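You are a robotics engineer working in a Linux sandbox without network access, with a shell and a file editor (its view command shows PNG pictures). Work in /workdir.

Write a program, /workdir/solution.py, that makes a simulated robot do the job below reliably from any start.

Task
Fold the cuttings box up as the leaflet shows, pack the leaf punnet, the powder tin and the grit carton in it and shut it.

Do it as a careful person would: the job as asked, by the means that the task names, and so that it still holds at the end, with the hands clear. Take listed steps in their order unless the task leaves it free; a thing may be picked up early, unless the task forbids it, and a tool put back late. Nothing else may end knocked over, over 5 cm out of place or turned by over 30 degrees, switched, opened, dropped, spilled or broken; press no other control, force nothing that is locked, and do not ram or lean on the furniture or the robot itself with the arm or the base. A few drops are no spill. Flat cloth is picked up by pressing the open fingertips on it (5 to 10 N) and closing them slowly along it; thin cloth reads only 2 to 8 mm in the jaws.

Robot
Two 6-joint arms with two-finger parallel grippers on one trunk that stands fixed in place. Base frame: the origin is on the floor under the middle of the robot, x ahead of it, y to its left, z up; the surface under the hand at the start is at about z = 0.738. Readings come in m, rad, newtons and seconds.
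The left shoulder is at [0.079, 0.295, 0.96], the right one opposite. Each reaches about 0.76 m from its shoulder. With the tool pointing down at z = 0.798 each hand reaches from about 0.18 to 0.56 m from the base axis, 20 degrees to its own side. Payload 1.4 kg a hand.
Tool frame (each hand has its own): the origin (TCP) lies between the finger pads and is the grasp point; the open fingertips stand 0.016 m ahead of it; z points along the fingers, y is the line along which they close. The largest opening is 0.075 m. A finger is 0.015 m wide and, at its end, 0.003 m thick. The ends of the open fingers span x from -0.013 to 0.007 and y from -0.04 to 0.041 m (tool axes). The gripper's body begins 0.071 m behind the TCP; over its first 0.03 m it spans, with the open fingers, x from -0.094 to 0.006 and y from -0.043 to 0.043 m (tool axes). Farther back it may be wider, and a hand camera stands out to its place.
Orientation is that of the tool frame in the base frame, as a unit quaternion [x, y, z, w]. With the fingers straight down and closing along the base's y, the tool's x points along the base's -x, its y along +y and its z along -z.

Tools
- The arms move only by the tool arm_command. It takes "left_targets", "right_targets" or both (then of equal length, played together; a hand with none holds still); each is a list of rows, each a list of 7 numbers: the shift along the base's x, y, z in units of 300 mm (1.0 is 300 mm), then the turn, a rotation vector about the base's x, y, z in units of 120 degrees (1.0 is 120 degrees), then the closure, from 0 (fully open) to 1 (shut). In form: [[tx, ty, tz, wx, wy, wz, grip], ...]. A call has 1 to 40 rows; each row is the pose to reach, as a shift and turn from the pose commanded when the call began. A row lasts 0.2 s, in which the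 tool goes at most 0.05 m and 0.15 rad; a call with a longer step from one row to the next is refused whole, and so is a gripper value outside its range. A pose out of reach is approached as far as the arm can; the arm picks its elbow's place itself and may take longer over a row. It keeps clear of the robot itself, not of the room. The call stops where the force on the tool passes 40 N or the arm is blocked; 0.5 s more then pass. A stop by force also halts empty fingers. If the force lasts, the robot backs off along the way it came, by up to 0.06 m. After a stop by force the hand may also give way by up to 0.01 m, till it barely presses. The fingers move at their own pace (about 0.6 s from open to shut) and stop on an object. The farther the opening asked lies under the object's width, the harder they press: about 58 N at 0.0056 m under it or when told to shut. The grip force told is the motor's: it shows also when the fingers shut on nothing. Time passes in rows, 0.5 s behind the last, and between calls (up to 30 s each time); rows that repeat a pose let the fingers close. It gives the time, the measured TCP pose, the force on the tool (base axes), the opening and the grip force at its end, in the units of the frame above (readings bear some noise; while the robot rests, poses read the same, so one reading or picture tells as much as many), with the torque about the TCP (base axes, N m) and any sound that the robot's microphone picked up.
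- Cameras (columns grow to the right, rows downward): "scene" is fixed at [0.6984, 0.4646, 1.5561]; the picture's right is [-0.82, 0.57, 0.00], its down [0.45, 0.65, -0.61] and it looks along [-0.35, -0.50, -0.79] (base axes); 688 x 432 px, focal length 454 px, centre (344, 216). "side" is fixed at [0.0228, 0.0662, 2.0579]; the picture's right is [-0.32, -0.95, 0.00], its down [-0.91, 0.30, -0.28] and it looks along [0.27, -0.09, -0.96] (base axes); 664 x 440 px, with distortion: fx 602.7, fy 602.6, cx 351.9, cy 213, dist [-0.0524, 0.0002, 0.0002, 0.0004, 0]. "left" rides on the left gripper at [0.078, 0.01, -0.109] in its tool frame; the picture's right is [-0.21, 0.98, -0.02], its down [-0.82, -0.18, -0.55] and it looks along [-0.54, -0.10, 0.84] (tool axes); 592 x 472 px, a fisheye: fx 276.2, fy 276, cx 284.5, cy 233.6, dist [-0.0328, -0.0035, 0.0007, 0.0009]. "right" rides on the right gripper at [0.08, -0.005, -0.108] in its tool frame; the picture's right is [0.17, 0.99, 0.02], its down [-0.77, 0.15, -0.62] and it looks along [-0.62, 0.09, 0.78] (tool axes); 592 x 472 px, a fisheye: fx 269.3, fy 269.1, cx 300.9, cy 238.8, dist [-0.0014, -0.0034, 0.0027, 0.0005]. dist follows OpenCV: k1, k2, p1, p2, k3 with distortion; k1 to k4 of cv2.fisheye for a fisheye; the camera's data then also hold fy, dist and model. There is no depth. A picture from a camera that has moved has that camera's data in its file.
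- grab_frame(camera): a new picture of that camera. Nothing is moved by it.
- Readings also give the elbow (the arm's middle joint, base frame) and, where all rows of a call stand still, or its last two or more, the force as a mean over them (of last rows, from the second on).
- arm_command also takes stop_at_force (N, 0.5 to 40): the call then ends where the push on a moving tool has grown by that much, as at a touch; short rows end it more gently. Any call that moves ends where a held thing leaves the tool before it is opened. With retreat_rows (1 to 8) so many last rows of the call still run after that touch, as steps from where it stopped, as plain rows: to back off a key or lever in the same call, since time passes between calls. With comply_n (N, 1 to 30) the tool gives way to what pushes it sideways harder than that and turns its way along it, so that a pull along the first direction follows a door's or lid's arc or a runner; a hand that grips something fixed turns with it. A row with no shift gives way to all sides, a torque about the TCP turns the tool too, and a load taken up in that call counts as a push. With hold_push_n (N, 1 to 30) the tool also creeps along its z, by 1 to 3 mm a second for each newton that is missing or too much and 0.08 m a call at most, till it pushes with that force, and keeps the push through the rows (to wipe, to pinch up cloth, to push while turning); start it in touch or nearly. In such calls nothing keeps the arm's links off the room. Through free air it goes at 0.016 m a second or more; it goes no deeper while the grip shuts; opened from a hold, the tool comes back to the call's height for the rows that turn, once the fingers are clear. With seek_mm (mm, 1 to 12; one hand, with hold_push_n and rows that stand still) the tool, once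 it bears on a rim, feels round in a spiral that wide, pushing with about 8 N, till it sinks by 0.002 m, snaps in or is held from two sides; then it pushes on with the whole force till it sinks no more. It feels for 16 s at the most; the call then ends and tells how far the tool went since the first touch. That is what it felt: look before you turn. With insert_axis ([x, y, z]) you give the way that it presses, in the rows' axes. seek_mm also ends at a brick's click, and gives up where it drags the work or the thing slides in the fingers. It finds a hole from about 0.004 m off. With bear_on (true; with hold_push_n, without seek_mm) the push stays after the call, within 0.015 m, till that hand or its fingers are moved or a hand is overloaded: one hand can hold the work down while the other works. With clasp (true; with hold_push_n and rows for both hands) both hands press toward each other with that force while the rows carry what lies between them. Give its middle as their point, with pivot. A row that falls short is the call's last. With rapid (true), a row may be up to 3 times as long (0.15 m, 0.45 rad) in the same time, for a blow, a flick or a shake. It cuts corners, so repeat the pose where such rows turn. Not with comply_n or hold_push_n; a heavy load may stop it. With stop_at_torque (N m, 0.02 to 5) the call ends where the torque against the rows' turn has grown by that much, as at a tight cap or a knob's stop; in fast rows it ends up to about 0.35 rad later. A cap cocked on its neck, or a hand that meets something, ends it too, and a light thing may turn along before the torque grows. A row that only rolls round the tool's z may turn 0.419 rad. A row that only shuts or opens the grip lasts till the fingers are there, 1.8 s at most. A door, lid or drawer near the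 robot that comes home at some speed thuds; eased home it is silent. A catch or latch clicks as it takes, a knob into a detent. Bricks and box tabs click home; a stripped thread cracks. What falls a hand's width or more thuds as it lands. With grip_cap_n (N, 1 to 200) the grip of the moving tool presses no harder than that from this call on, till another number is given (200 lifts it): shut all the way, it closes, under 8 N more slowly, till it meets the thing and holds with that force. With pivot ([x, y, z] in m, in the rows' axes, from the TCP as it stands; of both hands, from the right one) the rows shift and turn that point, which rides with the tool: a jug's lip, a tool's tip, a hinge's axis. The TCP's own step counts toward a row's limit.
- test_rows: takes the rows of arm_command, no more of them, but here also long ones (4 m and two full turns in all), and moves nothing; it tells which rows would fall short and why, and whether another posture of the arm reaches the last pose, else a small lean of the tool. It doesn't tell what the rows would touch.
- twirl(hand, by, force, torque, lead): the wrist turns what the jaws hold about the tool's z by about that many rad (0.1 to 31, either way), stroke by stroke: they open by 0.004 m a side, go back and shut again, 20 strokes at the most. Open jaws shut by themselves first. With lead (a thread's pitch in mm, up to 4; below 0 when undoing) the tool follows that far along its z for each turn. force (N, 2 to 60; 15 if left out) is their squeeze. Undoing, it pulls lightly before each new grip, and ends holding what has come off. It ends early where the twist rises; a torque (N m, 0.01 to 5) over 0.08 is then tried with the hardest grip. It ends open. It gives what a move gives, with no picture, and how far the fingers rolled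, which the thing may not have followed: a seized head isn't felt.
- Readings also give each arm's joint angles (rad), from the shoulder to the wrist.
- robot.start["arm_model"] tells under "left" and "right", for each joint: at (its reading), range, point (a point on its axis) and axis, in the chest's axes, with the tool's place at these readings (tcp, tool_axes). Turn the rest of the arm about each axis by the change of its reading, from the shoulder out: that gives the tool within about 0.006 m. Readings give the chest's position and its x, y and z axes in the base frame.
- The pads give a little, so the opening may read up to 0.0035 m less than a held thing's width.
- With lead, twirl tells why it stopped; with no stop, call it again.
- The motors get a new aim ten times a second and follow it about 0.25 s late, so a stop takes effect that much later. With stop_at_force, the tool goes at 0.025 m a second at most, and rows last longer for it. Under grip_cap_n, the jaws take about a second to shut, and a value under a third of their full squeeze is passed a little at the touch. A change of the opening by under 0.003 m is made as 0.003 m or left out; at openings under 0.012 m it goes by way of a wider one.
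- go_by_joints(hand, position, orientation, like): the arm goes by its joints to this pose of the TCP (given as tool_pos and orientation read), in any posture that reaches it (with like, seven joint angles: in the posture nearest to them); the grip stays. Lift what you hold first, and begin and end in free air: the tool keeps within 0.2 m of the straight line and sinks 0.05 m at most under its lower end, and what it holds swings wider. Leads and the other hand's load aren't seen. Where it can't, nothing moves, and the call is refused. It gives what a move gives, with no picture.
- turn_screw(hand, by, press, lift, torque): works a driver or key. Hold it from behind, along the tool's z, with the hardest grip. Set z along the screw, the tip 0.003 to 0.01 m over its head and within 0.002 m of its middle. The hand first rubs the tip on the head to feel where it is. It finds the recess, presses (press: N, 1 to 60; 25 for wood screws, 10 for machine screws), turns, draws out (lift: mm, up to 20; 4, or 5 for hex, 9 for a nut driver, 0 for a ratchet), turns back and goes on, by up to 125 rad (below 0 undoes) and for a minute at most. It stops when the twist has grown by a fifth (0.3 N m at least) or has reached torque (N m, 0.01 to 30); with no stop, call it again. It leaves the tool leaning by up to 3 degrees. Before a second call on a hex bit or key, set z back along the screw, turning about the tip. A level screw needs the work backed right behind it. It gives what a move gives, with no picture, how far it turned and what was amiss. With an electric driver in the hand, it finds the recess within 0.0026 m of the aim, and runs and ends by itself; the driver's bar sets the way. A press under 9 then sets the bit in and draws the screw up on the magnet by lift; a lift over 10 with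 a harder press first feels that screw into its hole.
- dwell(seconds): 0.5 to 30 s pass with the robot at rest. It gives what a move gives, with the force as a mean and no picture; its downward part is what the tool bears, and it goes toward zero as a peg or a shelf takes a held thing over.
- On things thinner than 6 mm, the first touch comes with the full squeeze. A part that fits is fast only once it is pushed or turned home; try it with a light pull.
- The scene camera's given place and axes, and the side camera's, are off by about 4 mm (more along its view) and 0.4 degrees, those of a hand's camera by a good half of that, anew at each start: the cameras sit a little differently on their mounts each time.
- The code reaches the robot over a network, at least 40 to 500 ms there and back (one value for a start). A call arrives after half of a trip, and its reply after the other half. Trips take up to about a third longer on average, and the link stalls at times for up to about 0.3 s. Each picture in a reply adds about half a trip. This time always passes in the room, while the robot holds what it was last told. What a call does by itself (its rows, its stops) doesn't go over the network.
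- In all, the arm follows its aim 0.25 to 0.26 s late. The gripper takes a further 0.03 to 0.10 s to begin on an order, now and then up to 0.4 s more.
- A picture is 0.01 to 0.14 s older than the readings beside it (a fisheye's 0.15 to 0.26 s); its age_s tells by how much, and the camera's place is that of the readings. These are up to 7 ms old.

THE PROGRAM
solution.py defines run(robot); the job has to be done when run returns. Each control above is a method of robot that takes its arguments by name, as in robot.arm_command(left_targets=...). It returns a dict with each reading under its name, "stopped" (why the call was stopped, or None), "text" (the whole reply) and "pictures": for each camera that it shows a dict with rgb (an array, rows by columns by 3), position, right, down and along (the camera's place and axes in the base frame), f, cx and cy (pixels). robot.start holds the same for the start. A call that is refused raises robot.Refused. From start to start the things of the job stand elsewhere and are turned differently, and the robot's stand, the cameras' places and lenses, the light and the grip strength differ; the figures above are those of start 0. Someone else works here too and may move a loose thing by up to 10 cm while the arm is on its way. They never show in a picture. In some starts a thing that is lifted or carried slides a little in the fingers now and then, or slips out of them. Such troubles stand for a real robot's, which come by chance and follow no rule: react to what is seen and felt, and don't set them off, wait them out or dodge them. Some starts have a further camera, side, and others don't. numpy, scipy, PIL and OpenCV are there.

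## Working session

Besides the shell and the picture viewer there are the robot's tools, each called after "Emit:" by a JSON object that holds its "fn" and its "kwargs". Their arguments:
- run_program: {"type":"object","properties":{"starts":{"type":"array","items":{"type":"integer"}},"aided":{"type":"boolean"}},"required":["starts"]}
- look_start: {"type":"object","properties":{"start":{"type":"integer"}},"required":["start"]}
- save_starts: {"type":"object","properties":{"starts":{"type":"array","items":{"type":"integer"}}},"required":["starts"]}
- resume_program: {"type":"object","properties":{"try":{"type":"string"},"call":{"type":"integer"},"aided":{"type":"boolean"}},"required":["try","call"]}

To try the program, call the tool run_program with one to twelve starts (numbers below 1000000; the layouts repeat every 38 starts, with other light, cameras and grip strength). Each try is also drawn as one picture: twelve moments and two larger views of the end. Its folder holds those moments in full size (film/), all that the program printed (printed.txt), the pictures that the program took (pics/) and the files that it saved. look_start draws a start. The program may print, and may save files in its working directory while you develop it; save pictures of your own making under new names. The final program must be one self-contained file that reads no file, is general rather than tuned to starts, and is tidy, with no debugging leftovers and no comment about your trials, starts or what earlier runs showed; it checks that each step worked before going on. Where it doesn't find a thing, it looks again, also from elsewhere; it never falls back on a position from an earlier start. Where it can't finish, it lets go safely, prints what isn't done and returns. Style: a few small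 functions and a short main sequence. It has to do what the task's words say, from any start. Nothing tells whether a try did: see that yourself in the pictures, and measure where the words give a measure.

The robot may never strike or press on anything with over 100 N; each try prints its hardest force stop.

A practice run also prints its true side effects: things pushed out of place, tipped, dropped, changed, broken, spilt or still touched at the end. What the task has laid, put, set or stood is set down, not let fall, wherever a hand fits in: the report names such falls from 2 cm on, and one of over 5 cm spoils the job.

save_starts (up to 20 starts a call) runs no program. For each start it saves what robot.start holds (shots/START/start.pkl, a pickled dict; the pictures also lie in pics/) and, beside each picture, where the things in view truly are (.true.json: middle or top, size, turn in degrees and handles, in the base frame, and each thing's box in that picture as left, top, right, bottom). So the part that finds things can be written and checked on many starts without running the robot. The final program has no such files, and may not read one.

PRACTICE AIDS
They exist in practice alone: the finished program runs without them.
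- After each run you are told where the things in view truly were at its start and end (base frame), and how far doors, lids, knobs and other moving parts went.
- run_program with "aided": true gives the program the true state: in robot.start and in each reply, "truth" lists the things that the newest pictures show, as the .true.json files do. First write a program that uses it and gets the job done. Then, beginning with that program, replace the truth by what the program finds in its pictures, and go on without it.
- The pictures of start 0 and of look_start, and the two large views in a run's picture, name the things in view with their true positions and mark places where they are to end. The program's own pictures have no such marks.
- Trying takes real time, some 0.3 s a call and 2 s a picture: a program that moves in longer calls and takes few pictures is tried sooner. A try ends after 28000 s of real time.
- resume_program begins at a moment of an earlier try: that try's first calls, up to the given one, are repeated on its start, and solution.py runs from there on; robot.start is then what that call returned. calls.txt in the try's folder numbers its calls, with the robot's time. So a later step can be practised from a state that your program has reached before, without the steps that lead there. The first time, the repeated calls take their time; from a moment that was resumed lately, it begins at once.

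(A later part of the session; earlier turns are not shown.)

Emit:
{"fn": "run_program", "kwargs": {"starts": [3,8,9,10,11,12], "aided": true}}

```text
start 3: the program ran to its end; ended at 879 s after 328 calls; force stops 0; side effects: none; picture: runs/069_start3/film.png
truly, at the start (base frame, m): cuttings box middle [0.425, 0.027, 0.732], turned 157.0 degrees; leaf punnet middle [0.406, 0.365, 0.741], turned -32.0 degrees; cuttings box inside top [0.424, 0.026, 0.734], turned 157.0 degrees; powder tin middle [0.548, -0.212, 0.742], turned 143.0 degrees; grit carton middle [0.521, 0.317, 0.74], turned -74.0 degrees; cuttings box right front ear middle [0.364, 0.157, 0.732], turned to -0.0 degrees (shut 90.0, open 0.0); cuttings box back wall middle [0.388, -0.06, 0.732], turned to -0.0 degrees (shut 90.0, open 0.0); cuttings box right back ear middle [0.289, -0.017, 0.732], turned to 0.0 degrees (shut 90.0, open 0.0); cuttings box right lid wing middle [0.263, -0.107, 0.732], turned to 0.0 degrees (shut 90.0, open 0.0); cuttings box lid middle [0.353, -0.142, 0.732], turned to 0.0 degrees (shut 90.0, open 0.0); cuttings box right side middle [0.326, 0.069, 0.732], turned to -0.0 degrees (shut 90.0, open 0.0); cuttings box wall top middle [0.473, 0.141, 0.732], turned to -0.0 degrees (shut 90.0, open 0.0); cuttings box front wall middle [0.462, 0.115, 0.732], turned to -0.0 degrees (shut 90.0, open 0.0); cuttings box inner wall middle [0.485, 0.167, 0.732], turned to -0.0 degrees (shut 90.0, open 0.0); cuttings box lid flap middle [0.319, -0.22, 0.732], turned to 0.0 degrees (shut 90.0, open 0.0); cuttings box left lid wing middle [0.44, -0.183, 0.732], turned to 0.0 degrees (shut 90.0, open 0.0)
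truly, at the end (base frame, m): cuttings box middle [0.38, 0.046, 0.732], turned -179.0 degrees; leaf punnet middle [0.415, 0.048, 0.744], turned -88.0 degrees; cuttings box inside top [0.38, 0.045, 0.734], turned -179.0 degrees; powder tin middle [0.348, 0.019, 0.745], turned -135.0 degrees; grit carton middle [0.347, 0.07, 0.743], turned 4.0 degrees; cuttings box wall top middle [0.378, 0.112, 0.783], turned to 86.9 degrees (shut 90.0, open 0.0); cuttings box front wall middle [0.378, 0.116, 0.758], turned to 89.4 degrees (shut 90.0, open 0.0); cuttings box inner wall middle [0.379, 0.109, 0.758], turned to 92.3 degrees (shut 90.0, open 0.0); cuttings box lid flap middle [0.379, 0.104, 0.761], turned to 86.8 degrees (shut 90.0, open 0.0); cuttings box right front ear middle [0.326, 0.111, 0.758], turned to 89.6 degrees (shut 90.0, open 0.0); cuttings box left front ear middle [0.431, 0.114, 0.758], turned to 89.6 degrees (shut 90.0, open 0.0); cuttings box lid middle [0.38, 0.039, 0.783], turned to 92.9 degrees (shut 90.0, open 0.0); cuttings box left lid wing middle [0.456, 0.044, 0.763], turned to 93.1 degrees (shut 90.0, open 0.0); cuttings box right lid wing middle [0.303, 0.041, 0.763], turned to 90.0 degrees (shut 90.0, open 0.0); cuttings box right side middle [0.298, 0.045, 0.758], turned to 89.6 degrees (shut 90.0, open 0.0); cuttings box left side middle [0.462, 0.048, 0.758], turned to 89.6 degrees (shut 90.0, open 0.0)
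truly, parts that move: cuttings box right front ear turns from 90 (shut) to 0 (open) degrees: -0 at the start, -45.2 to 142.6 on the way, 89.6 at the end; cuttings box back wall turns from 90 (shut) to 0 (open) degrees: -0 at the start, -2.4 to 90.5 on the way, 90.4 at the end; cuttings box right back ear turns from 90 (shut) to 0 (open) degrees: 0 at the start, -45.2 to 143.3 on the way, 89.9 at the end; cuttings box right lid wing turns from 90 (shut) to 0 (open) degrees: 0 at the start, 0 to 172 on the way, 90 at the end; cuttings box lid turns from 90 (shut) to 0 (open) degrees: 0 at the start, -0.9 to 92.9 on the way, 92.9 at the end; cuttings box right side turns from 90 (shut) to 0 (open) degrees: -0 at the start, -0 to 151.1 on the way, 89.6 at the end; cuttings box wall top turns from 90 (shut) to 0 (open) degrees: -0 at the start, -0 to 97.5 on the way, 86.9 at the end; cuttings box front wall turns from 90 (shut) to 0 (open) degrees: -0 at the start, -0.1 to 90.5 on the way, 89.4 at the end
The box is folded, packed and shut.

start 8: the program ran to its end; ended at 1108 s after 411 calls; force stops 1, the hardest at 40 N; side effects: none; picture: runs/069_start8/film.png
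truly, at the start (base frame, m): cuttings box middle [0.362, 0.004, 0.738], turned 9.0 degrees; leaf punnet middle [0.302, 0.389, 0.747], turned -18.0 degrees; cuttings box inside top [0.362, 0.005, 0.739], turned 9.0 degrees; powder tin middle [0.399, -0.397, 0.747], turned -16.0 degrees; grit carton middle [0.509, 0.319, 0.746], turned 33.0 degrees; cuttings box left front ear middle [0.271, -0.107, 0.738], turned to -0.0 degrees (shut 90.0, open 0.0); cuttings box left side middle [0.256, -0.013, 0.738], turned to -0.0 degrees (shut 90.0, open 0.0); cuttings box front wall middle [0.377, -0.09, 0.738], turned to -0.0 degrees (shut 90.0, open 0.0); cuttings box lid middle [0.333, 0.186, 0.738], turned to 0.0 degrees (shut 90.0, open 0.0); cuttings box wall top middle [0.381, -0.118, 0.738], turned to -0.0 degrees (shut 90.0, open 0.0); cuttings box left lid wing middle [0.238, 0.174, 0.738], turned to 0.0 degrees (shut 90.0, open 0.0); cuttings box back wall middle [0.347, 0.097, 0.738], turned to -0.0 degrees (shut 90.0, open 0.0); cuttings box left back ear middle [0.241, 0.08, 0.738], turned to 0.0 degrees (shut 90.0, open 0.0); cuttings box inner wall middle [0.386, -0.146, 0.738], turned to -0.0 degrees (shut 90.0, open 0.0); cuttings box lid flap middle [0.32, 0.27, 0.738], turned to 0.0 degrees (shut 90.0, open 0.0); cuttings box right lid wing middle [0.427, 0.204, 0.738], turned to 0.0 degrees (shut 90.0, open 0.0)
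truly, at the end (base frame, m): cuttings box middle [0.374, -0.061, 0.738], turned -3.0 degrees; leaf punnet middle [0.408, -0.069, 0.75], turned -95.0 degrees; cuttings box inside top [0.374, -0.059, 0.739], turned -3.0 degrees; powder tin middle [0.338, -0.087, 0.75], turned 87.0 degrees; grit carton middle [0.345, -0.034, 0.749], turned -3.0 degrees; cuttings box wall top middle [0.37, -0.127, 0.789], turned to 88.8 degrees (shut 90.0, open 0.0); cuttings box front wall middle [0.37, -0.13, 0.764], turned to 89.4 degrees (shut 90.0, open 0.0); cuttings box inner wall middle [0.37, -0.123, 0.764], turned to 90.4 degrees (shut 90.0, open 0.0); cuttings box lid flap middle [0.371, -0.119, 0.768], turned to 87.1 degrees (shut 90.0, open 0.0); cuttings box left front ear middle [0.318, -0.124, 0.764], turned to 89.6 degrees (shut 90.0, open 0.0); cuttings box lid middle [0.374, -0.054, 0.789], turned to 92.6 degrees (shut 90.0, open 0.0); cuttings box left lid wing middle [0.297, -0.053, 0.77], turned to 90.2 degrees (shut 90.0, open 0.0); cuttings box right side middle [0.456, -0.066, 0.764], turned to 89.7 degrees (shut 90.0, open 0.0); cuttings box left side middle [0.293, -0.056, 0.764], turned to 89.7 degrees (shut 90.0, open 0.0); cuttings box back wall middle [0.378, 0.009, 0.764], turned to 87.5 degrees (shut 90.0, open 0.0); cuttings box left back ear middle [0.325, 0.008, 0.764], turned to 89.4 degrees (shut 90.0, open 0.0)
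truly, parts that move: cuttings box left front ear turns from 90 (shut) to 0 (open) degrees: -0 at the start, -60.3 to 142.9 on the way, 89.6 at the end; cuttings box left side turns from 90 (shut) to 0 (open) degrees: -0 at the start, -0 to 155.3 on the way, 89.7 at the end; cuttings box front wall turns from 90 (shut) to 0 (open) degrees: -0 at the start, -0.1 to 90.5 on the way, 89.4 at the end; cuttings box lid turns from 90 (shut) to 0 (open) degrees: 0 at the start, -0.8 to 92.6 on the way, 92.6 at the end; cuttings box wall top turns from 90 (shut) to 0 (open) degrees: -0 at the start, -0.5 to 97.6 on the way, 88.8 at the end; cuttings box left lid wing turns from 90 (shut) to 0 (open) degrees: 0 at the start, 0 to 172 on the way, 90.2 at the end; cuttings box back wall turns from 90 (shut) to 0 (open) degrees: -0 at the start, -1.8 to 90.5 on the way, 87.5 at the end; cuttings box left back ear turns from 90 (shut) to 0 (open) degrees: 0 at the start, -60.2 to 142.7 on the way, 89.4 at the end
The box is folded, packed and shut.

start 9: the program ran to its end; ended at 1001 s after 388 calls; force stops 1, the hardest at 57 N; side effects: none; picture: runs/069_start9/film.png
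truly, at the start (base frame, m): cuttings box middle [0.539, 0.112, 0.744], turned 147.0 degrees; leaf punnet middle [0.339, 0.463, 0.754], turned -127.0 degrees; cuttings box inside top [0.538, 0.111, 0.745], turned 147.0 degrees; powder tin middle [0.331, 0.269, 0.753], turned 98.0 degrees; grit carton middle [0.481, -0.313, 0.753], turned -136.0 degrees; cuttings box right lid wing middle [0.357, 0.007, 0.744], turned to 0.0 degrees (shut 90.0, open 0.0); cuttings box lid flap middle [0.393, -0.114, 0.744], turned to 0.0 degrees (shut 90.0, open 0.0); cuttings box lid middle [0.439, -0.043, 0.744], turned to 0.0 degrees (shut 90.0, open 0.0); cuttings box right back ear middle [0.398, 0.091, 0.744], turned to 0.0 degrees (shut 90.0, open 0.0); cuttings box right side middle [0.449, 0.17, 0.744], turned to -0.0 degrees (shut 90.0, open 0.0); cuttings box back wall middle [0.487, 0.033, 0.744], turned to -0.0 degrees (shut 90.0, open 0.0); cuttings box left lid wing middle [0.518, -0.097, 0.744], turned to 0.0 degrees (shut 90.0, open 0.0); cuttings box right front ear middle [0.5, 0.25, 0.744], turned to -0.0 degrees (shut 90.0, open 0.0); cuttings box left back ear middle [0.578, -0.025, 0.744], turned to 0.0 degrees (shut 90.0, open 0.0); cuttings box front wall middle [0.59, 0.192, 0.744], turned to -0.0 degrees (shut 90.0, open 0.0); cuttings box wall top middle [0.606, 0.216, 0.744], turned to -0.0 degrees (shut 90.0, open 0.0)
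truly, at the end (base frame, m): cuttings box middle [0.401, 0.061, 0.744], turned -178.0 degrees; powder tin middle [0.367, 0.087, 0.756], turned 15.0 degrees; grit carton middle [0.369, 0.035, 0.756], turned -178.0 degrees; cuttings box wall top middle [0.398, 0.127, 0.795], turned to 87.5 degrees (shut 90.0, open 0.0); cuttings box front wall middle [0.398, 0.13, 0.769], turned to 89.4 degrees (shut 90.0, open 0.0); cuttings box inner wall middle [0.399, 0.123, 0.77], turned to 91.7 degrees (shut 90.0, open 0.0); cuttings box lid flap middle [0.399, 0.119, 0.769], turned to 85.4 degrees (shut 90.0, open 0.0); cuttings box right front ear middle [0.346, 0.125, 0.769], turned to 89.6 degrees (shut 90.0, open 0.0); cuttings box left front ear middle [0.451, 0.129, 0.769], turned to 89.6 degrees (shut 90.0, open 0.0); cuttings box lid middle [0.401, 0.054, 0.793], turned to 94.4 degrees (shut 90.0, open 0.0); cuttings box right side middle [0.319, 0.058, 0.769], turned to 89.7 degrees (shut 90.0, open 0.0); cuttings box left side middle [0.482, 0.064, 0.769], turned to 89.7 degrees (shut 90.0, open 0.0); cuttings box right lid wing middle [0.324, 0.053, 0.773], turned to 90.0 degrees (shut 90.0, open 0.0); cuttings box left lid wing middle [0.478, 0.059, 0.773], turned to 90.1 degrees (shut 90.0, open 0.0); cuttings box back wall middle [0.403, -0.009, 0.769], turned to 87.6 degrees (shut 90.0, open 0.0); cuttings box right back ear middle [0.35, -0.007, 0.769], turned to 89.5 degrees (shut 90.0, open 0.0)
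truly, parts that move: cuttings box right lid wing turns from 90 (shut) to 0 (open) degrees: 0 at the start, 0 to 172 on the way, 90 at the end; cuttings box lid flap turns from 90 (shut) to 0 (open) degrees: 0 at the start, 0 to 142.2 on the way, 85.4 at the end; cuttings box lid turns from 90 (shut) to 0 (open) degrees: 0 at the start, -0.9 to 94.4 on the way, 94.4 at the end; cuttings box right back ear turns from 90 (shut) to 0 (open) degrees: 0 at the start, -63.4 to 143 on the way, 89.5 at the end; cuttings box right side turns from 90 (shut) to 0 (open) degrees: -0 at the start, -0 to 156.3 on the way, 89.7 at the end; cuttings box back wall turns from 90 (shut) to 0 (open) degrees: -0 at the start, -1.6 to 90.5 on the way, 87.6 at the end; cuttings box left lid wing turns from 90 (shut) to 0 (open) degrees: 0 at the start, 0 to 172 on the way, 90.1 at the end; cuttings box right front ear turns from 90 (shut) to 0 (open) degrees: -0 at the start, -63.5 to 142.7 on the way, 89.6 at the end
The box is folded, packed and shut.

start 10: the program ran to its end; ended at 944 s after 383 calls; force stops 0; side effects: none; picture: runs/069_start10/film.png
truly, at the start (base frame, m): cuttings box middle [0.455, -0.203, 0.743], turned 10.0 degrees; leaf punnet middle [0.256, -0.413, 0.752], turned 107.0 degrees; cuttings box inside top [0.455, -0.202, 0.744], turned 10.0 degrees; powder tin middle [0.298, 0.167, 0.752], turned -37.0 degrees; grit carton middle [0.36, 0.279, 0.752], turned -58.0 degrees; cuttings box left lid wing middle [0.329, -0.035, 0.743], turned to 0.0 degrees (shut 90.0, open 0.0); cuttings box lid flap middle [0.41, 0.062, 0.743], turned to 0.0 degrees (shut 90.0, open 0.0); cuttings box lid middle [0.424, -0.022, 0.743], turned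 to 0.0 degrees (shut 90.0, open 0.0); cuttings box left back ear middle [0.334, -0.129, 0.743], turned to 0.0 degrees (shut 90.0, open 0.0); cuttings box left side middle [0.35, -0.222, 0.743], turned to -0.0 degrees (shut 90.0, open 0.0); cuttings box left front ear middle [0.366, -0.315, 0.743], turned to -0.0 degrees (shut 90.0, open 0.0); cuttings box back wall middle [0.439, -0.11, 0.743], turned to -0.0 degrees (shut 90.0, open 0.0); cuttings box right lid wing middle [0.518, -0.003, 0.743], turned to 0.0 degrees (shut 90.0, open 0.0); cuttings box front wall middle [0.471, -0.297, 0.743], turned to -0.0 degrees (shut 90.0, open 0.0); cuttings box wall top middle [0.476, -0.325, 0.743], turned to -0.0 degrees (shut 90.0, open 0.0); cuttings box inner wall middle [0.481, -0.353, 0.743], turned to -0.0 degrees (shut 90.0, open 0.0)
truly, at the end (base frame, m): cuttings box middle [0.376, -0.049, 0.743], turned -1.0 degrees; leaf punnet middle [0.412, -0.049, 0.755], turned -91.0 degrees; powder tin middle [0.342, -0.022, 0.755], turned -100.0 degrees; grit carton middle [0.345, -0.07, 0.755], turned -2.0 degrees; cuttings box wall top middle [0.375, -0.115, 0.794], turned to 88.8 degrees (shut 90.0, open 0.0); cuttings box front wall middle [0.375, -0.118, 0.768], turned to 89.4 degrees (shut 90.0, open 0.0); cuttings box inner wall middle [0.375, -0.111, 0.769], turned to 90.4 degrees (shut 90.0, open 0.0); cuttings box lid flap middle [0.375, -0.106, 0.772], turned to 87.1 degrees (shut 90.0, open 0.0); cuttings box left front ear middle [0.323, -0.114, 0.768], turned to 89.6 degrees (shut 90.0, open 0.0); cuttings box right front ear middle [0.428, -0.115, 0.768], turned to 89.6 degrees (shut 90.0, open 0.0); cuttings box lid middle [0.376, -0.042, 0.794],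 turned to 92.6 degrees (shut 90.0, open 0.0); cuttings box left lid wing middle [0.299, -0.044, 0.774], turned to 90.0 degrees (shut 90.0, open 0.0); cuttings box left side middle [0.294, -0.048, 0.768], turned to 89.6 degrees (shut 90.0, open 0.0); cuttings box right lid wing middle [0.452, -0.045, 0.774], turned to 92.6 degrees (shut 90.0, open 0.0); cuttings box right side middle [0.458, -0.05, 0.768], turned to 89.6 degrees (shut 90.0, open 0.0); cuttings box back wall middle [0.377, 0.021, 0.768], turned to 87.5 degrees (shut 90.0, open 0.0)
truly, parts that move: cuttings box left lid wing turns from 90 (shut) to 0 (open) degrees: 0 at the start, 0 to 172 on the way, 90 at the end; cuttings box lid flap turns from 90 (shut) to 0 (open) degrees: 0 at the start, 0 to 140.7 on the way, 87.1 at the end; cuttings box lid turns from 90 (shut) to 0 (open) degrees: 0 at the start, -1 to 92.6 on the way, 92.6 at the end; cuttings box left back ear turns from 90 (shut) to 0 (open) degrees: 0 at the start, -59.4 to 143.2 on the way, 90 at the end; cuttings box left side turns from 90 (shut) to 0 (open) degrees: -0 at the start, -0 to 155 on the way, 89.6 at the end; cuttings box left front ear turns from 90 (shut) to 0 (open) degrees: -0 at the start, -59.4 to 142.9 on the way, 89.6 at the end; cuttings box back wall turns from 90 (shut) to 0 (open) degrees: -0 at the start, -0.7 to 90.5 on the way, 87.5 at the end; cuttings box right lid wing turns from 90 (shut) to 0 (open) degrees: 0 at the start, 0 to 172 on the way, 92.6 at the end
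The box is folded, packed and shut.

start 11: the program ran to its end; ended at 993 s after 366 calls; force stops 0; side effects: none; picture: runs/069_start11/film.png
truly, at the start (base frame, m): cuttings box middle [0.497, -0.12, 0.736], turned 163.0 degrees; leaf punnet middle [0.357, 0.035, 0.746], turned -129.0 degrees; cuttings box inside top [0.497, -0.122, 0.738], turned 163.0 degrees; powder tin middle [0.464, 0.127, 0.745], turned -6.0 degrees; grit carton middle [0.603, 0.185, 0.746], turned 140.0 degrees; cuttings box right back ear middle [0.368, -0.179, 0.736], turned to 0.0 degrees (shut 90.0, open 0.0); cuttings box right side middle [0.395, -0.089, 0.736], turned to -0.0 degrees (shut 90.0, open 0.0); cuttings box right lid wing middle [0.351, -0.271, 0.736], turned to 0.0 degrees (shut 90.0, open 0.0); cuttings box back wall middle [0.47, -0.211, 0.736], turned to -0.0 degrees (shut 90.0, open 0.0); cuttings box lid middle [0.444, -0.296, 0.736], turned to 0.0 degrees (shut 90.0, open 0.0); cuttings box right front ear middle [0.422, 0.002, 0.736], turned to -0.0 degrees (shut 90.0, open 0.0); cuttings box front wall middle [0.525, -0.029, 0.736], turned to -0.0 degrees (shut 90.0, open 0.0); cuttings box lid flap middle [0.419, -0.377, 0.736], turned to 0.0 degrees (shut 90.0, open 0.0); cuttings box left back ear middle [0.572, -0.241, 0.736], turned to 0.0 degrees (shut 90.0, open 0.0); cuttings box wall top middle [0.533, -0.002, 0.736], turned to -0.0 degrees (shut 90.0, open 0.0); cuttings box left side middle [0.6, -0.151, 0.736], turned to -0.0 degrees (shut 90.0, open 0.0)
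truly, at the end (base frame, m): cuttings box middle [0.384, 0.044, 0.736], turned 179.0 degrees; leaf punnet middle [0.419, 0.049, 0.749], turned -89.0 degrees; cuttings box inside top [0.384, 0.043, 0.738], turned 179.0 degrees; powder tin middle [0.35, 0.075, 0.748], turned -74.0 degrees; grit carton middle [0.354, 0.02, 0.749], turned -178.0 degrees; cuttings box wall top middle [0.385, 0.11, 0.788], turned to 87.4 degrees (shut 90.0, open 0.0); cuttings box front wall middle [0.385, 0.114, 0.762], turned to 89.4 degrees (shut 90.0, open 0.0); cuttings box inner wall middle [0.385, 0.107, 0.763], turned to 91.8 degrees (shut 90.0, open 0.0); cuttings box lid flap middle [0.385, 0.102, 0.765], turned to 86.8 degrees (shut 90.0, open 0.0); cuttings box left front ear middle [0.437, 0.11, 0.762], turned to 89.6 degrees (shut 90.0, open 0.0); cuttings box right front ear middle [0.333, 0.111, 0.762], turned to 89.6 degrees (shut 90.0, open 0.0); cuttings box lid middle [0.384, 0.037, 0.787], turned to 93.0 degrees (shut 90.0, open 0.0); cuttings box left lid wing middle [0.46, 0.039, 0.768], turned to 93.1 degrees (shut 90.0, open 0.0); cuttings box right lid wing middle [0.307, 0.041, 0.768], turned to 90.3 degrees (shut 90.0, open 0.0); cuttings box left side middle [0.466, 0.044, 0.762], turned to 89.6 degrees (shut 90.0, open 0.0); cuttings box right side middle [0.303, 0.045, 0.762], turned to 89.6 degrees (shut 90.0, open 0.0)
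truly, parts that move: cuttings box right back ear turns from 90 (shut) to 0 (open) degrees: 0 at the start, -45 to 143.2 on the way, 89.8 at the end; cuttings box right side turns from 90 (shut) to 0 (open) degrees: -0 at the start, -0 to 151 on the way, 89.6 at the end; cuttings box right lid wing turns from 90 (shut) to 0 (open) degrees: 0 at the start, 0 to 172 on the way, 90.3 at the end; cuttings box back wall turns from 90 (shut) to 0 (open) degrees: -0 at the start, -1.7 to 90.5 on the way, 90.3 at the end; cuttings box lid turns from 90 (shut) to 0 (open) degrees: 0 at the start, -0.9 to 93 on the way, 93 at the end; cuttings box right front ear turns from 90 (shut) to 0 (open) degrees: -0 at the start, -45.1 to 142.8 on the way, 89.6 at the end; cuttings box front wall turns from 90 (shut) to 0 (open) degrees: -0 at the start, -0.1 to 90.5 on the way, 89.4 at the end; cuttings box lid flap turns from 90 (shut) to 0 (open) degrees: 0 at the start, 0 to 140.3 on the way, 86.8 at the end
The box is folded, packed and shut.

start 12: the program ran to its end; ended at 1109 s after 400 calls; force stops 0; side effects: none; picture: runs/069_start12/film.png
truly, at the start (base frame, m): cuttings box middle [0.449, -0.017, 0.749], turned 148.0 degrees; leaf punnet middle [0.531, -0.375, 0.758], turned 35.0 degrees; cuttings box inside top [0.448, -0.018, 0.75], turned 148.0 degrees; powder tin middle [0.619, 0.249, 0.758], turned -87.0 degrees; grit carton middle [0.414, 0.256, 0.757], turned 51.0 degrees; cuttings box right side middle [0.358, 0.04, 0.749], turned to -0.0 degrees (shut 90.0, open 0.0); cuttings box right lid wing middle [0.268, -0.125, 0.749], turned to 0.0 degrees (shut 90.0, open 0.0); cuttings box right front ear middle [0.409, 0.12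, 0.749], turned to -0.0 degrees (shut 90.0, open 0.0); cuttings box lid middle [0.351, -0.173, 0.749], turned to 0.0 degrees (shut 90.0, open 0.0); cuttings box right back ear middle [0.308, -0.04, 0.749], turned to 0.0 degrees (shut 90.0, open 0.0); cuttings box lid flap middle [0.306, -0.245, 0.749], turned to 0.0 degrees (shut 90.0, open 0.0); cuttings box back wall middle [0.399, -0.097, 0.749], turned to -0.0 degrees (shut 90.0, open 0.0); cuttings box left lid wing middle [0.431, -0.227, 0.749], turned to 0.0 degrees (shut 90.0, open 0.0); cuttings box front wall middle [0.5, 0.063, 0.749], turned to -0.0 degrees (shut 90.0, open 0.0); cuttings box wall top middle [0.515, 0.088, 0.749], turned to -0.0 degrees (shut 90.0, open 0.0); cuttings box left back ear middle [0.49, -0.154, 0.749], turned to 0.0 degrees (shut 90.0, open 0.0)
truly, at the end (base frame, m): cuttings box middle [0.388, 0.045, 0.749], turned 179.0 degrees; leaf punnet middle [0.424, 0.053, 0.761], turned 91.0 degrees; cuttings box inside top [0.388, 0.044, 0.75], turned 179.0 degrees; powder tin middle [0.351, 0.071, 0.761], turned -169.0 degrees; grit carton middle [0.353, 0.02, 0.76], turned 0.0 degrees; cuttings box wall top middle [0.389, 0.111, 0.8], turned to 86.8 degrees (shut 90.0, open 0.0); cuttings box front wall middle [0.389, 0.115, 0.774], turned to 89.4 degrees (shut 90.0, open 0.0); cuttings box lid flap middle [0.388, 0.103, 0.788], turned to 90.1 degrees (shut 90.0, open 0.0); cuttings box inner wall middle [0.388, 0.108, 0.775], turned to 92.4 degrees (shut 90.0, open 0.0); cuttings box right front ear middle [0.336, 0.112, 0.775], turned to 89.6 degrees (shut 90.0, open 0.0); cuttings box left front ear middle [0.441, 0.111, 0.775], turned to 89.6 degrees (shut 90.0, open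 0.0); cuttings box lid middle [0.387, 0.038, 0.804], turned to 88.8 degrees (shut 90.0, open 0.0); cuttings box right lid wing middle [0.311, 0.043, 0.785], turned to 90.2 degrees (shut 90.0, open 0.0); cuttings box left lid wing middle [0.463, 0.041, 0.785], turned to 93.8 degrees (shut 90.0, open 0.0); cuttings box right side middle [0.306, 0.047, 0.774], turned to 89.6 degrees (shut 90.0, open 0.0); cuttings box left side middle [0.469, 0.044, 0.774], turned to 89.6 degrees (shut 90.0, open 0.0)
truly, parts that move: cuttings box right side turns from 90 (shut) to 0 (open) degrees: -0 at the start, -0 to 154.7 on the way, 89.6 at the end; cuttings box right lid wing turns from 90 (shut) to 0 (open) degrees: 0 at the start, 0 to 172 on the way, 90.2 at the end; cuttings box right front ear turns from 90 (shut) to 0 (open) degrees: -0 at the start, -58.3 to 143.3 on the way, 89.6 at the end; cuttings box lid turns from 90 (shut) to 0 (open) degrees: 0 at the start, -0.8 to 92.6 on the way, 88.8 at the end; cuttings box right back ear turns from 90 (shut) to 0 (open) degrees: 0 at the start, -58.3 to 143 on the way, 89.9 at the end; cuttings box lid flap turns from 90 (shut) to 0 (open) degrees: 0 at the start, 0 to 144.4 on the way, 90.1 at the end; cuttings box back wall turns from 90 (shut) to 0 (open) degrees: -0 at the start, -0.6 to 90.5 on the way, 90.4 at the end; cuttings box left lid wing turns from 90 (shut) to 0 (open) degrees: 0 at the start, 0 to 172 on the way, 93.8 at the end
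The box is folded, packed and shut.
```

```bash
cd /workdir; ./sm 069; ./lq 069_start12 355 402
```

```text
start10 layin@0:sppppppddL sides@109:L ears@140:LL front@176:L wings@213:L packi@253:pppp[278 put_in:1044  stopped in row 8 (left hand): the held thing left the tool; the commanded pose is now the]sppppsL back@349:L END The box is folded, packed and shut.
start11 layin@0:sppppppdddL sides@109:L ears@140:LL front@176:L wings@212:L packi@252:ppppsppsL back@332:L END The box is folded, packed and shut.
start12 layin@0:spppp[33 set_aside:705  stopped in row 7 (left hand): the held thing left the tool; the commanded pose is now the]pp[53 set_aside:705  stopped in row 5 (left hand): the held thing left the tool; the commanded pose is now the]pppp[80 set_aside:705  stopped in row 9 (left hand): the held thing left the tool; the commanded pose is now the]ppdddL sides@168:L ears@199:LL front@235:L wings@272:L packi@312:ppppppL back@366:L END The box is folded, packed and shut.
start3 layin@0:sppppddL sides@96:L ears@127:LL front@163:L wings@200:L packi@240:ppppppL back@294:L END The box is folded, packed and shut.
start8 layin@0:sdL sides@67:L ears@98:LL front@134:L wings@171:L packi@211:ppppppppL back@278:[302 tuck_lid:1137  stopped in row 6 (right hand): the force on the tool passed its limit at 40 N (the readin]LLLLL END The box is folded, packed and shut.
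start9 layin@0:sppdddddL sides@95:L ears@126:LL front@162:L wings@198:L packi@238:ppppsppL back@305:[329 tuck_lid:1137  stopped in row 6 (left hand): the force on the tool passed its limit at 57 N (the reading]LLL END The box is folded, packed and shut.
355 set_down F[31 -25 9] off[0 3 1] w46 |
356 set_down F[31 -25 59] w53.8
357 packed F[31 -25 80] w53 K[24 362 130] w58.7
358 packed F[0 -210 130] w53 K[0 310 130] off[1 -2 0] w58.7
359 packed F[0 40 110] off[-1 2 2] w74.8
THINGS 360 punnet [426.  43.] 72x54 err[ 1. -0.] -0deg; carton [355.  11.] 64x44 err[ 0. -1.] 1deg; er tin [353.  60.] 52x50 err[-1. -1.] -1
LOOK 366 err: top=95(88) inner=93(91) lid=-2(-0)
STEP 366 back wall up and lid shut
367 start_back_wall F[-38 -66 32] w29.8
368 start_back_wall F[-38 -66 32] off[-2 0 -4] w9 | inner=92
369 start_back_wall K[75 199 28] off[2 0 -2] w26.0
370 start_back_wall K[75 199 28] off[3 0 -2] w2 | wing+=90
371 start_back_wall K[75 103 130] off[4 9 -3] w2 | x=388 y=39 front=90 lid=2 tilt=3
372 start_back_wall K[75 103 130] off[4 9 -3] w2 | x=389
373 start_back_wall K[75 157 141] w19 | x=390 y=38 yaw=180 front=90 lid=-1 tilt=0
374 start_back_wall K[90 300 160] off[1 2 -1] w19 | back=20
375 start_back_wall F[-38 -66 70] off[-2 2 0] w24 | top=87
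376 raise_back_wall K[0 302 55] w55.7
377 raise_back_wall F[0 -85 40] off[3 0 -2] w0.0
378 raise_back_wall F[0 -72 40] off[1 -3 -4] w0 K[0 156 35] off[-1 0 4] w55 | x=389 y=45 yaw=179 back=36 lid=9
379 raise_back_wall F[0 -72 40] off[-1 -2 -2] w0 K[0 104 56] w55 | back=70 lid=10
380 raise_back_wall F[0 -72 40] off[1 0 -2] w0 K[0 66 67] off[-2 -1 -2] w55 | y=43 back=90 lid=23
381 raise_back_wall F[0 -72 40] off[1 -1 -3] w0 K[0 53 56] off[-2 0 -1] w55 | lid=51
382 tuck_lid K[0 52 57] off[-2 0 -3] w55 | lid=57
383 tuck_lid F[0 -18 144] off[-1 1 -2] w40 | y=44
384 tuck_lid F[0 -33 131] w40 K[0 58 62] off[2 1 -5] w55 | y=46 back=89 lid=45
385 tuck_lid F[0 -33 113] w40 K[0 58 62] off[2 -1 -3] w55 | back=84 lid=59 flap=90
386 tuck_lid F[0 -30 94] off[0 9 -1] w40 K[0 58 62] off[2 -2 -3] w55 | lid=64 flap=118
387 tuck_lid F[0 -35 86] off[-1 9 -2] w40 K[0 58 62] off[2 -3 -3] w55 | back=85 lid=70 flap=121
388 tuck_lid F[0 -40 75] off[0 8 -4] w40 K[0 58 62] off[3 -2 -3] w55 | back=86 lid=78 flap=118
389 tuck_lid F[0 -43 71] off[-1 11 7] w42 K[0 58 62] off[3 -2 -4] w55 | y=45 lid=76 flap=109
390 tuck_lid F[0 -49 59] off[0 3 -6] w39 K[0 58 62] off[3 -4 1] w55 | y=46 back=90 lid=93 flap=88 wing-=94
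391 tuck_lid K[0 120 110] off[0 -2 1] w61.7
392 tuck_lid K[0 120 110] w61.7
393 tuck_lid K[0 310 130] w61.7
394 tuck_lid F[0 -51 99] off[-2 0 2] w45 | y=45 lid=89 flap=90
LOOK 400 err: x=387(389) front=85(89) top=95(87) back=86(90) flap=66(90) ear++=82(90) wing+=92(90) ear-+=78(90)
END The box is folded, packed and shut.
```

```bash
cd /workdir; W=170 ./lq 069_start8 295 412 | grep -v "raise_back_wall"
```

```text
295 tuck_lid F[0 -18 144] w40.0
296 tuck_lid K[0 58 62] off[1 1 -4] w55 F[0 -33 131] off[1 -2 0] w40 | x=377 y=-47 back=86 lid=48 flap=80
297 tuck_lid K[0 58 62] off[1 0 -3] w55 F[0 -33 113] w40 | back=82 lid=59 flap=93
298 tuck_lid K[0 58 62] off[3 -3 -1] w55 F[0 -30 94] off[0 9 0] w40 | y=-45 back=83 lid=64 flap=119
299 tuck_lid K[0 58 62] off[3 -3 -1] w55 F[0 -35 86] off[-1 9 -3] w40 | back=85 lid=70 flap=121
300 tuck_lid K[0 58 62] off[2 -3 -1] w55 F[0 -40 75] off[0 7 -5] w40 | back=86 lid=78 flap=119
301 tuck_lid K[0 58 62] off[2 -2 -1] w55 F[0 -43 71] off[0 12 9] w42 | lid=74 flap=112
302 tuck_lid K[0 58 62] off[3 -4 1] w55 F[0 -49 59] off[3 3 -5] w40 | back=90 lid=93 flap=88 wing-=94 !! stopped in row 6 (right hand): the force on the tool passed its l
303 until K[3 55 190] off[-2 1 1] w65 F[3 -46 190] off[-2 -2 -1] w50 | x=376 y=-44 back=52 lid=52 flap=80
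304 settle left [ 0  0 -2.6] | None
305 settle right [ 0  0 -1.5] | None
LOOK 311 err: top=94(89) inner=93(90) back=50(52) flap=67(80) ear-+=79(87) wing-=92(94)
318 tuck_lid K[0 52 57] off[2 2 -8] w55 | back=87
319 tuck_lid F[0 -18 144] w40.0
320 tuck_lid K[0 58 62] off[2 2 -5] w55 F[0 -33 131] off[1 -2 -2] w40 | x=376 y=-50 back=79 lid=58
321 tuck_lid K[0 58 62] off[3 1 -5] w55 F[0 -33 113] off[0 6 4] w40 | flap=91
322 tuck_lid K[0 58 62] off[4 -1 -4] w55 F[0 -30 94] off[0 15 8] w40 | back=81 lid=60 flap=118 wing-=92
323 tuck_lid K[0 58 62] off[4 -1 -4] w55 F[0 -35 86] off[-2 18 9] w40 | back=82 lid=61 flap=125 wing-=91
324 tuck_lid K[0 58 62] off[4 -1 -4] w55 F[0 -40 75] off[0 9 -3] w40 | back=86 lid=78 flap=120
325 tuck_lid K[0 58 62] off[3 -2 -3] w55 F[0 -43 71] off[0 14 11] w42 | lid=73 flap=113
326 tuck_lid K[0 58 62] off[3 -3 0] w55 F[0 -49 59] off[1 3 -7] w40 | x=375 yaw=-3 back=90 lid=92 flap=88
327 tuck_lid K[0 120 110] w61.5
328 tuck_lid K[0 120 110] off[-2 1 1] w61.5
329 tuck_lid K[0 310 130] w61.5
330 tuck_lid F[0 -51 99] w46 | lid=89 flap=90
LOOK 336 err: top=94(89) inner=93(90) back=86(90) flap=88(90) ear-+=78(90)
343 tuck_lid K[0 52 57] off[3 1 -11] w55.4
344 tuck_lid F[0 -18 144] w40.0
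345 tuck_lid K[0 58 62] off[1 1 -6] w55 F[0 -33 131] off[2 -2 -2] w40 | y=-50 yaw=-3
346 tuck_lid K[0 58 62] off[2 0 -5] w55 F[0 -33 113] off[2 1 -4] w40 | y=-51
347 tuck_lid K[0 58 62] off[3 -3 -2] w55 F[0 -30 94] off[0 12 -2] w40 | y=-53
348 tuck_lid K[0 58 62] off[3 -3 -2] w55 F[0 -35 86] off[2 7 -7] w40 | y=-54
349 tuck_lid K[0 58 62] off[3 -3 -2] w55 F[0 -40 75] off[1 6 -7] w40.0
350 tuck_lid K[0 58 62] off[3 -3 -3] w55 F[0 -43 71] off[2 0 -10] w40.0
351 tuck_lid K[0 58 62] off[4 -4 0] w55 F[0 -49 59] off[1 0 -7] w39 | back=90 lid=92 flap=88
352 tuck_lid K[0 120 110] w61.5
353 tuck_lid K[0 120 110] w61.5
354 tuck_lid K[0 310 130] w61.5
355 tuck_lid F[0 -51 99] w45 | lid=89 flap=90
LOOK 361 err: top=94(89) inner=94(90) back=87(90) flap=88(90) ear++=82(90) ear-+=78(90)
368 tuck_lid K[0 52 57] off[3 2 -10] w56.1
369 tuck_lid F[0 -18 144] w40.0
370 tuck_lid K[0 58 62] off[2 1 -5] w56 F[0 -33 131] off[0 -2 -1] w40 | y=-55
371 tuck_lid K[0 58 62] off[2 0 -5] w56 F[0 -33 113] off[0 1 -3] w40.0
372 tuck_lid K[0 58 62] off[3 -3 -2] w56 F[0 -30 94] off[-1 12 -3] w40 | y=-57
373 tuck_lid K[0 58 62] off[3 -3 -2] w56 F[0 -35 86] off[1 7 -7] w40.0
374 tuck_lid K[0 58 62] off[3 -3 -2] w56 F[0 -40 75] off[1 5 -8] w40.0
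375 tuck_lid K[0 58 62] off[3 -2 -2] w56 F[0 -43 71] off[1 -1 -11] w40.0
376 tuck_lid K[0 58 62] off[3 -4 1] w56 F[0 -49 59] off[1 0 -7] w39 | back=90 lid=93 flap=88
377 tuck_lid K[0 120 110] off[-1 0 2] w62.2
378 tuck_lid K[0 120 110] off[-1 -1 2] w62.2
379 tuck_lid K[0 310 130] w62.2
380 tuck_lid F[0 -51 99] w46 | lid=89 flap=90
LOOK 386 err: top=94(89) inner=94(90) back=87(90) flap=88(90) ear++=82(90) ear-+=78(90)
393 tuck_lid K[0 52 57] off[3 1 -10] w56.1
394 tuck_lid F[0 -18 144] w40.0
395 tuck_lid K[0 58 62] off[1 0 -5] w56 F[0 -33 131] off[1 -3 -1] w40 | y=-59
396 tuck_lid K[0 58 62] off[3 0 -5] w56 F[0 -33 113] off[0 0 -4] w40.0
397 tuck_lid K[0 58 62] off[4 -2 -3] w56 F[0 -30 94] off[-1 12 -3] w40 | y=-60
398 tuck_lid K[0 58 62] off[4 -2 -3] w56 F[0 -35 86] off[2 7 -7] w40.0
399 tuck_lid K[0 58 62] off[4 -2 -4] w56 F[0 -40 75] off[0 5 -8] w40.0
400 tuck_lid K[0 58 62] off[4 -2 -4] w56 F[0 -43 71] off[1 -1 -10] w40.0
401 tuck_lid K[0 58 62] off[4 -4 0] w56 F[0 -49 59] off[1 0 -7] w39 | back=90 lid=92 flap=88
402 tuck_lid K[0 120 110] off[-2 0 2] w62.2
403 tuck_lid K[0 120 110] w62.2
404 tuck_lid K[0 310 130] w62.2
405 tuck_lid F[0 -51 99] w46.1
LOOK 411 err: top=94(89) inner=94(90) back=88(90) lid=96(93) ear++=81(90) ear-+=78(90)
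END The box is folded, packed and shut.
```

```bash
cd /workdir; W=170 ./lq 069_start9 323 390 | grep -v "raise_back_wall" | grep "lid=\|flap=\|!!\|settle" | sed -E 's/K\[0 58 62\]( off\[[^]]*\])? w55//'; for s in 3 10 11; do echo; ./lq 069_start$s 280 400 | grep tuck_lid | grep "lid=\|flap=" | sed -E 's/K\[0 58 62\]( off\[[^]]*\])? w55//; s/tuck_lid//'; done
```

```text
323 tuck_lid F[0 -33 131] off[1 -2 0] w39  | x=402 y=51 yaw=-179 back=87 lid=49
324 tuck_lid F[0 -33 113] off[1 0 -2] w39  | back=85 lid=56 flap=98
325 tuck_lid F[0 -30 94] off[1 9 1] w40  | x=403 y=48 back=83 lid=64 flap=118
326 tuck_lid F[0 -35 86] off[1 10 -2] w40  | back=85 lid=70 flap=122
327 tuck_lid F[0 -40 75] off[1 8 -3] w40  | back=86 lid=78 flap=120 wing-=93
328 tuck_lid F[0 -43 71] off[0 13 11] w42  | lid=73 flap=113
329 tuck_lid F[0 -49 59] off[1 4 -4] w39  | back=90 lid=93 flap=88 !! stopped in row 6 (left hand): the force on the tool passed its limit at 5
330 until F[1 -45 190] off[-1 0 -3] w50 K[4 55 190] off[-1 1 2] w65 | back=52 lid=52 flap=79
331 settle left [-0 -0 -2.5] | None
332 settle right [-1.   0 -2.2] | None
LOOK 338 err: y=49(48) top=95(88) inner=94(92) back=49(51) lid=53(52) flap=88(79) ear++=80(87) wing+=94(90) ear-+=76(87)
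347 tuck_lid F[0 -33 131] off[0 -3 -1] w39  | y=54 back=79 lid=58
348 tuck_lid F[0 -33 113] off[-1 7 4] w40  | flap=92 wing-=92
349 tuck_lid F[0 -30 94] off[-1 16 9] w40  | back=81 lid=60 flap=120
350 tuck_lid F[0 -35 86] off[-3 18 11] w40  | back=82 lid=61 flap=125 wing-=90
351 tuck_lid F[0 -40 75] off[-1 10 -2] w40  | back=86 lid=77 flap=121
352 tuck_lid F[0 -43 71] off[-1 15 13] w42  | back=85 lid=72 flap=115
353 tuck_lid F[0 -49 59] off[-1 16 20] w44  | lid=76 flap=106
357 tuck_lid F[0 -51 99] off[-2 -1 0] w45 | x=402 y=55 lid=85 flap=92
LOOK 363 err: top=95(88) inner=94(92) flap=88(92) ear++=79(89) wing+=94(90) ear-+=76(89)
372 tuck_lid F[0 -33 131] off[0 -2 -1] w39 K[0 58 62] off[1 2 -6] w56 | y=60 yaw=-178 back=79 lid=58
373 tuck_lid F[0 -33 113] off[-1 7 4] w40 K[0 58 62] off[3 -1 -5] w56 | flap=92
374 tuck_lid F[0 -30 94] off[-1 16 8] w40 K[0 58 62] off[3 -2 -4] w56 | back=81 lid=60 flap=120
375 tuck_lid F[0 -35 86] off[-2 14 4] w40 K[0 58 62] off[4 -3 -4] w56 | back=84 lid=65 flap=123
376 tuck_lid F[0 -40 75] off[0 8 -4] w40 K[0 58 62] off[4 -3 -3] w56 | back=86 lid=78 flap=119
377 tuck_lid F[0 -43 71] off[-1 12 10] w42 K[0 58 62] off[4 -3 -3] w56 | lid=74 flap=112
378 tuck_lid F[0 -49 59] off[1 4 -6] w39 K[0 58 62] off[3 -5 0] w56 | x=401 y=61 back=90 lid=93 flap=88
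382 tuck_lid F[0 -51 99] w45 | lid=94 flap=85
LOOK 388 err: top=94(88) inner=94(92) back=87(90) lid=91(94) flap=87(85) ear++=79(90) wing+=94(90) ear-+=76(90)

310  K[0 52 57] off[-1 3 -4] w55 | lid=56
312  F[0 -33 131] off[1 -3 0] w40  | y=51 back=88 lid=49
313  F[0 -33 113] w40  | back=85 lid=56 flap=98
314  F[0 -30 94] off[0 9 1] w40  | y=48 back=83 lid=64 flap=118
315  F[0 -35 86] off[0 10 -1] w40  | back=84 lid=69 flap=121
316  F[0 -40 75] off[0 7 -3] w40  | back=86 lid=78 flap=117
317  F[0 -43 71] off[0 10 7] w42  | lid=76 flap=109
318  F[0 -49 59] off[3 2 -6] w40  | y=47 back=90 lid=93 flap=88

365  K[0 52 57] off[0 1 -2] w55 | lid=55
367   F[0 -33 131] w40 | y=-52 lid=48
368   F[0 -33 113] off[2 -1 -3] w40 | back=87 lid=58 flap=95
369   F[0 -30 94] off[1 7 0] w40 | y=-50 back=83 lid=65 flap=116
370   F[0 -35 86] off[1 7 -3] w40 | back=85 lid=70 flap=118
371   F[0 -40 75] off[1 5 -5] w40 | back=86 lid=79 flap=114 wing-=93
372   F[0 -43 71] off[0 8 5] w42 | lid=78 flap=106
373   F[0 -49 59] off[2 2 -7] w40 | back=90 lid=92 flap=88

348  K[0 52 57] off[-2 4 -4] w55 | lid=54
350  F[0 -33 131] off[-1 -3 0] w40  | x=385 y=47 yaw=180 back=89 lid=48 flap=79
351  F[0 -33 113] w40  | back=85 lid=56 flap=99
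352  F[0 -30 94] off[-1 8 0] w40  | y=44 yaw=179 back=83 lid=64 flap=119
353  F[0 -35 86] off[-2 8 -3] w40  | back=85 lid=70 flap=122
354  F[0 -40 75] off[-1 8 -4] w40  | back=86 lid=78 flap=119
355  F[0 -43 71] off[-2 12 10] w42  | lid=74 flap=112
356  F[0 -49 59] off[-3 4 -6] w40  | back=90 lid=93 flap=88 wing-=93
360  F[0 -51 99] w46 | y=43 flap=87
```

```bash
cd /workdir; ls runs/069_start12; head -c 600 runs/069_start12/calls.txt; grep -c . runs/069_start12/calls.txt; grep -v "arm_command\|grab_frame" runs/069_start12/calls.txt | head; for d in runs/06[6789]_*; do echo $d $(grep -o " flap=[0-9-]* \| flap=[0-9-]*$" $d/log.txt | tr -d '\n' | sed 's/ *flap=/ /g' | cut -c1-90) '| lid' $(grep -o " lid=[0-9-]* \| lid=[0-9-]*$" $d/log.txt | tail -1); done
```

```text
calls.txt
film
film.png
log.txt
main_.py
pics
printed.txt
solution.py
st
v
1 1.3 s arm_command
2 5.0 s arm_command
3 5.4 s grab_frame
4 6.0 s grab_frame
5 8.3 s arm_command
6 8.7 s grab_frame
7 9.2 s grab_frame
8 12.1 s arm_command
9 12.4 s grab_frame
10 13.0 s grab_frame
11 15.3 s arm_command
12 15.7 s grab_frame
13 16.2 s grab_frame
14 22.8 s arm_command
15 24.3 s arm_command
16 27.5 s arm_command
17 29.2 s arm_command
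18 29.5 s grab_frame
19 32.1 s arm_command
20 37.2 s arm_command
21 40.1 s arm_command
22 41.1 s arm_command
23 43.6 s arm_command
24 47.5 s arm_command
25 50.0 s arm_command
26 51.5 s arm_command
27 53.0 s arm_command
28 56.1 s arm_command
29 57.8 s400
39 82.4 s go_by_joints
41 85.2 s go_by_joints
59 127.1 s go_by_joints
61 129.6 s go_by_joints
86 193.5 s go_by_joints
88 196.0 s go_by_joints
runs/066_start0 78 90 111 113 106 95 88 87 | lid lid=92
runs/067_start1 19 28 11 73 144 79 89 115 117 113 102 88 86 85 91 90 88 85 | lid lid=95
runs/067_start2 | lid
runs/067_start3 | lid lid=-3
runs/067_start4 | lid
runs/067_start5 1 | lid lid=0
runs/067_start6 16 23 6 22 111 60 75 136 75 88 137 79 90 146 85 | lid lid=0
runs/068_start2 18 28 11 72 141 78 77 43 21 19 41 44 46 47 66 96 94 90 88 85 | lid lid=95
runs/068_start3 | lid lid=0
runs/068_start4 19 28 10 74 146 80 88 114 109 102 92 88 | lid lid=91
runs/068_start5 19 28 11 68 143 78 91 115 116 110 99 88 | lid lid=92
runs/068_start6 18 27 10 70 141 78 93 113 114 107 93 88 | lid lid=92
runs/068_start7 20 28 11 69 142 78 84 107 100 93 91 88 | lid lid=92
runs/069_start10 18 28 11 72 141 78 95 116 118 114 106 88 | lid lid=92
runs/069_start11 18 27 10 69 140 78 79 99 119 122 119 112 88 87 | lid lid=93
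runs/069_start12 18 27 11 73 144 80 90 118 121 118 109 88 90 | lid lid=89
runs/069_start3 18 27 10 68 139 77 98 118 121 117 109 88 | lid lid=93
runs/069_start8 19 28 10 74 144 80 80 93 119 121 119 112 88 80 91 118 125 120 113 88 90 88 90 88 90 88 | lid lid=92
runs/069_start9 19 27 10 70 142 78 98 118 122 120 113 88 79 92 120 125 121 115 106 92 79 92 120 123 119 1 | lid lid=94
```

```bash
cd /workdir; grep -v "^[0-9]* [0-9.]* s [a-z_]*$" runs/069_start12/calls.txt | head -20;  grep -v "^[0-9]* [0-9.]* s [a-z_]*$" runs/05[01]_start8/calls.txt | head; grep -n "flap=" runs/069_start12/log.txt | cut -c1-100 | sed -n 3,7p
```

```text
256:287 812s nip:862 Kr at[0 272 73] off[1 2 -2] w54.9 | x=387 yaw=180 flap=11
272:303 864s swing:884 Kr at[0 235 38] off[1 2 2] w49.1 | flap=73
273:304 868s swing:886 Kr at[0 203 31] off[2 -6 -2] w49.0 | flap=144
274:305 871s swing:888 Kr at[0 251 62] off[-2 2 2] w48.9 | flap=80
354:385 1074s tuck_lid:1131 Fl at[0 -33 113] off[-1 1 -1] w40.0 Kr at[0 58 62] off[2 -1 -3] w55.7 | 
```

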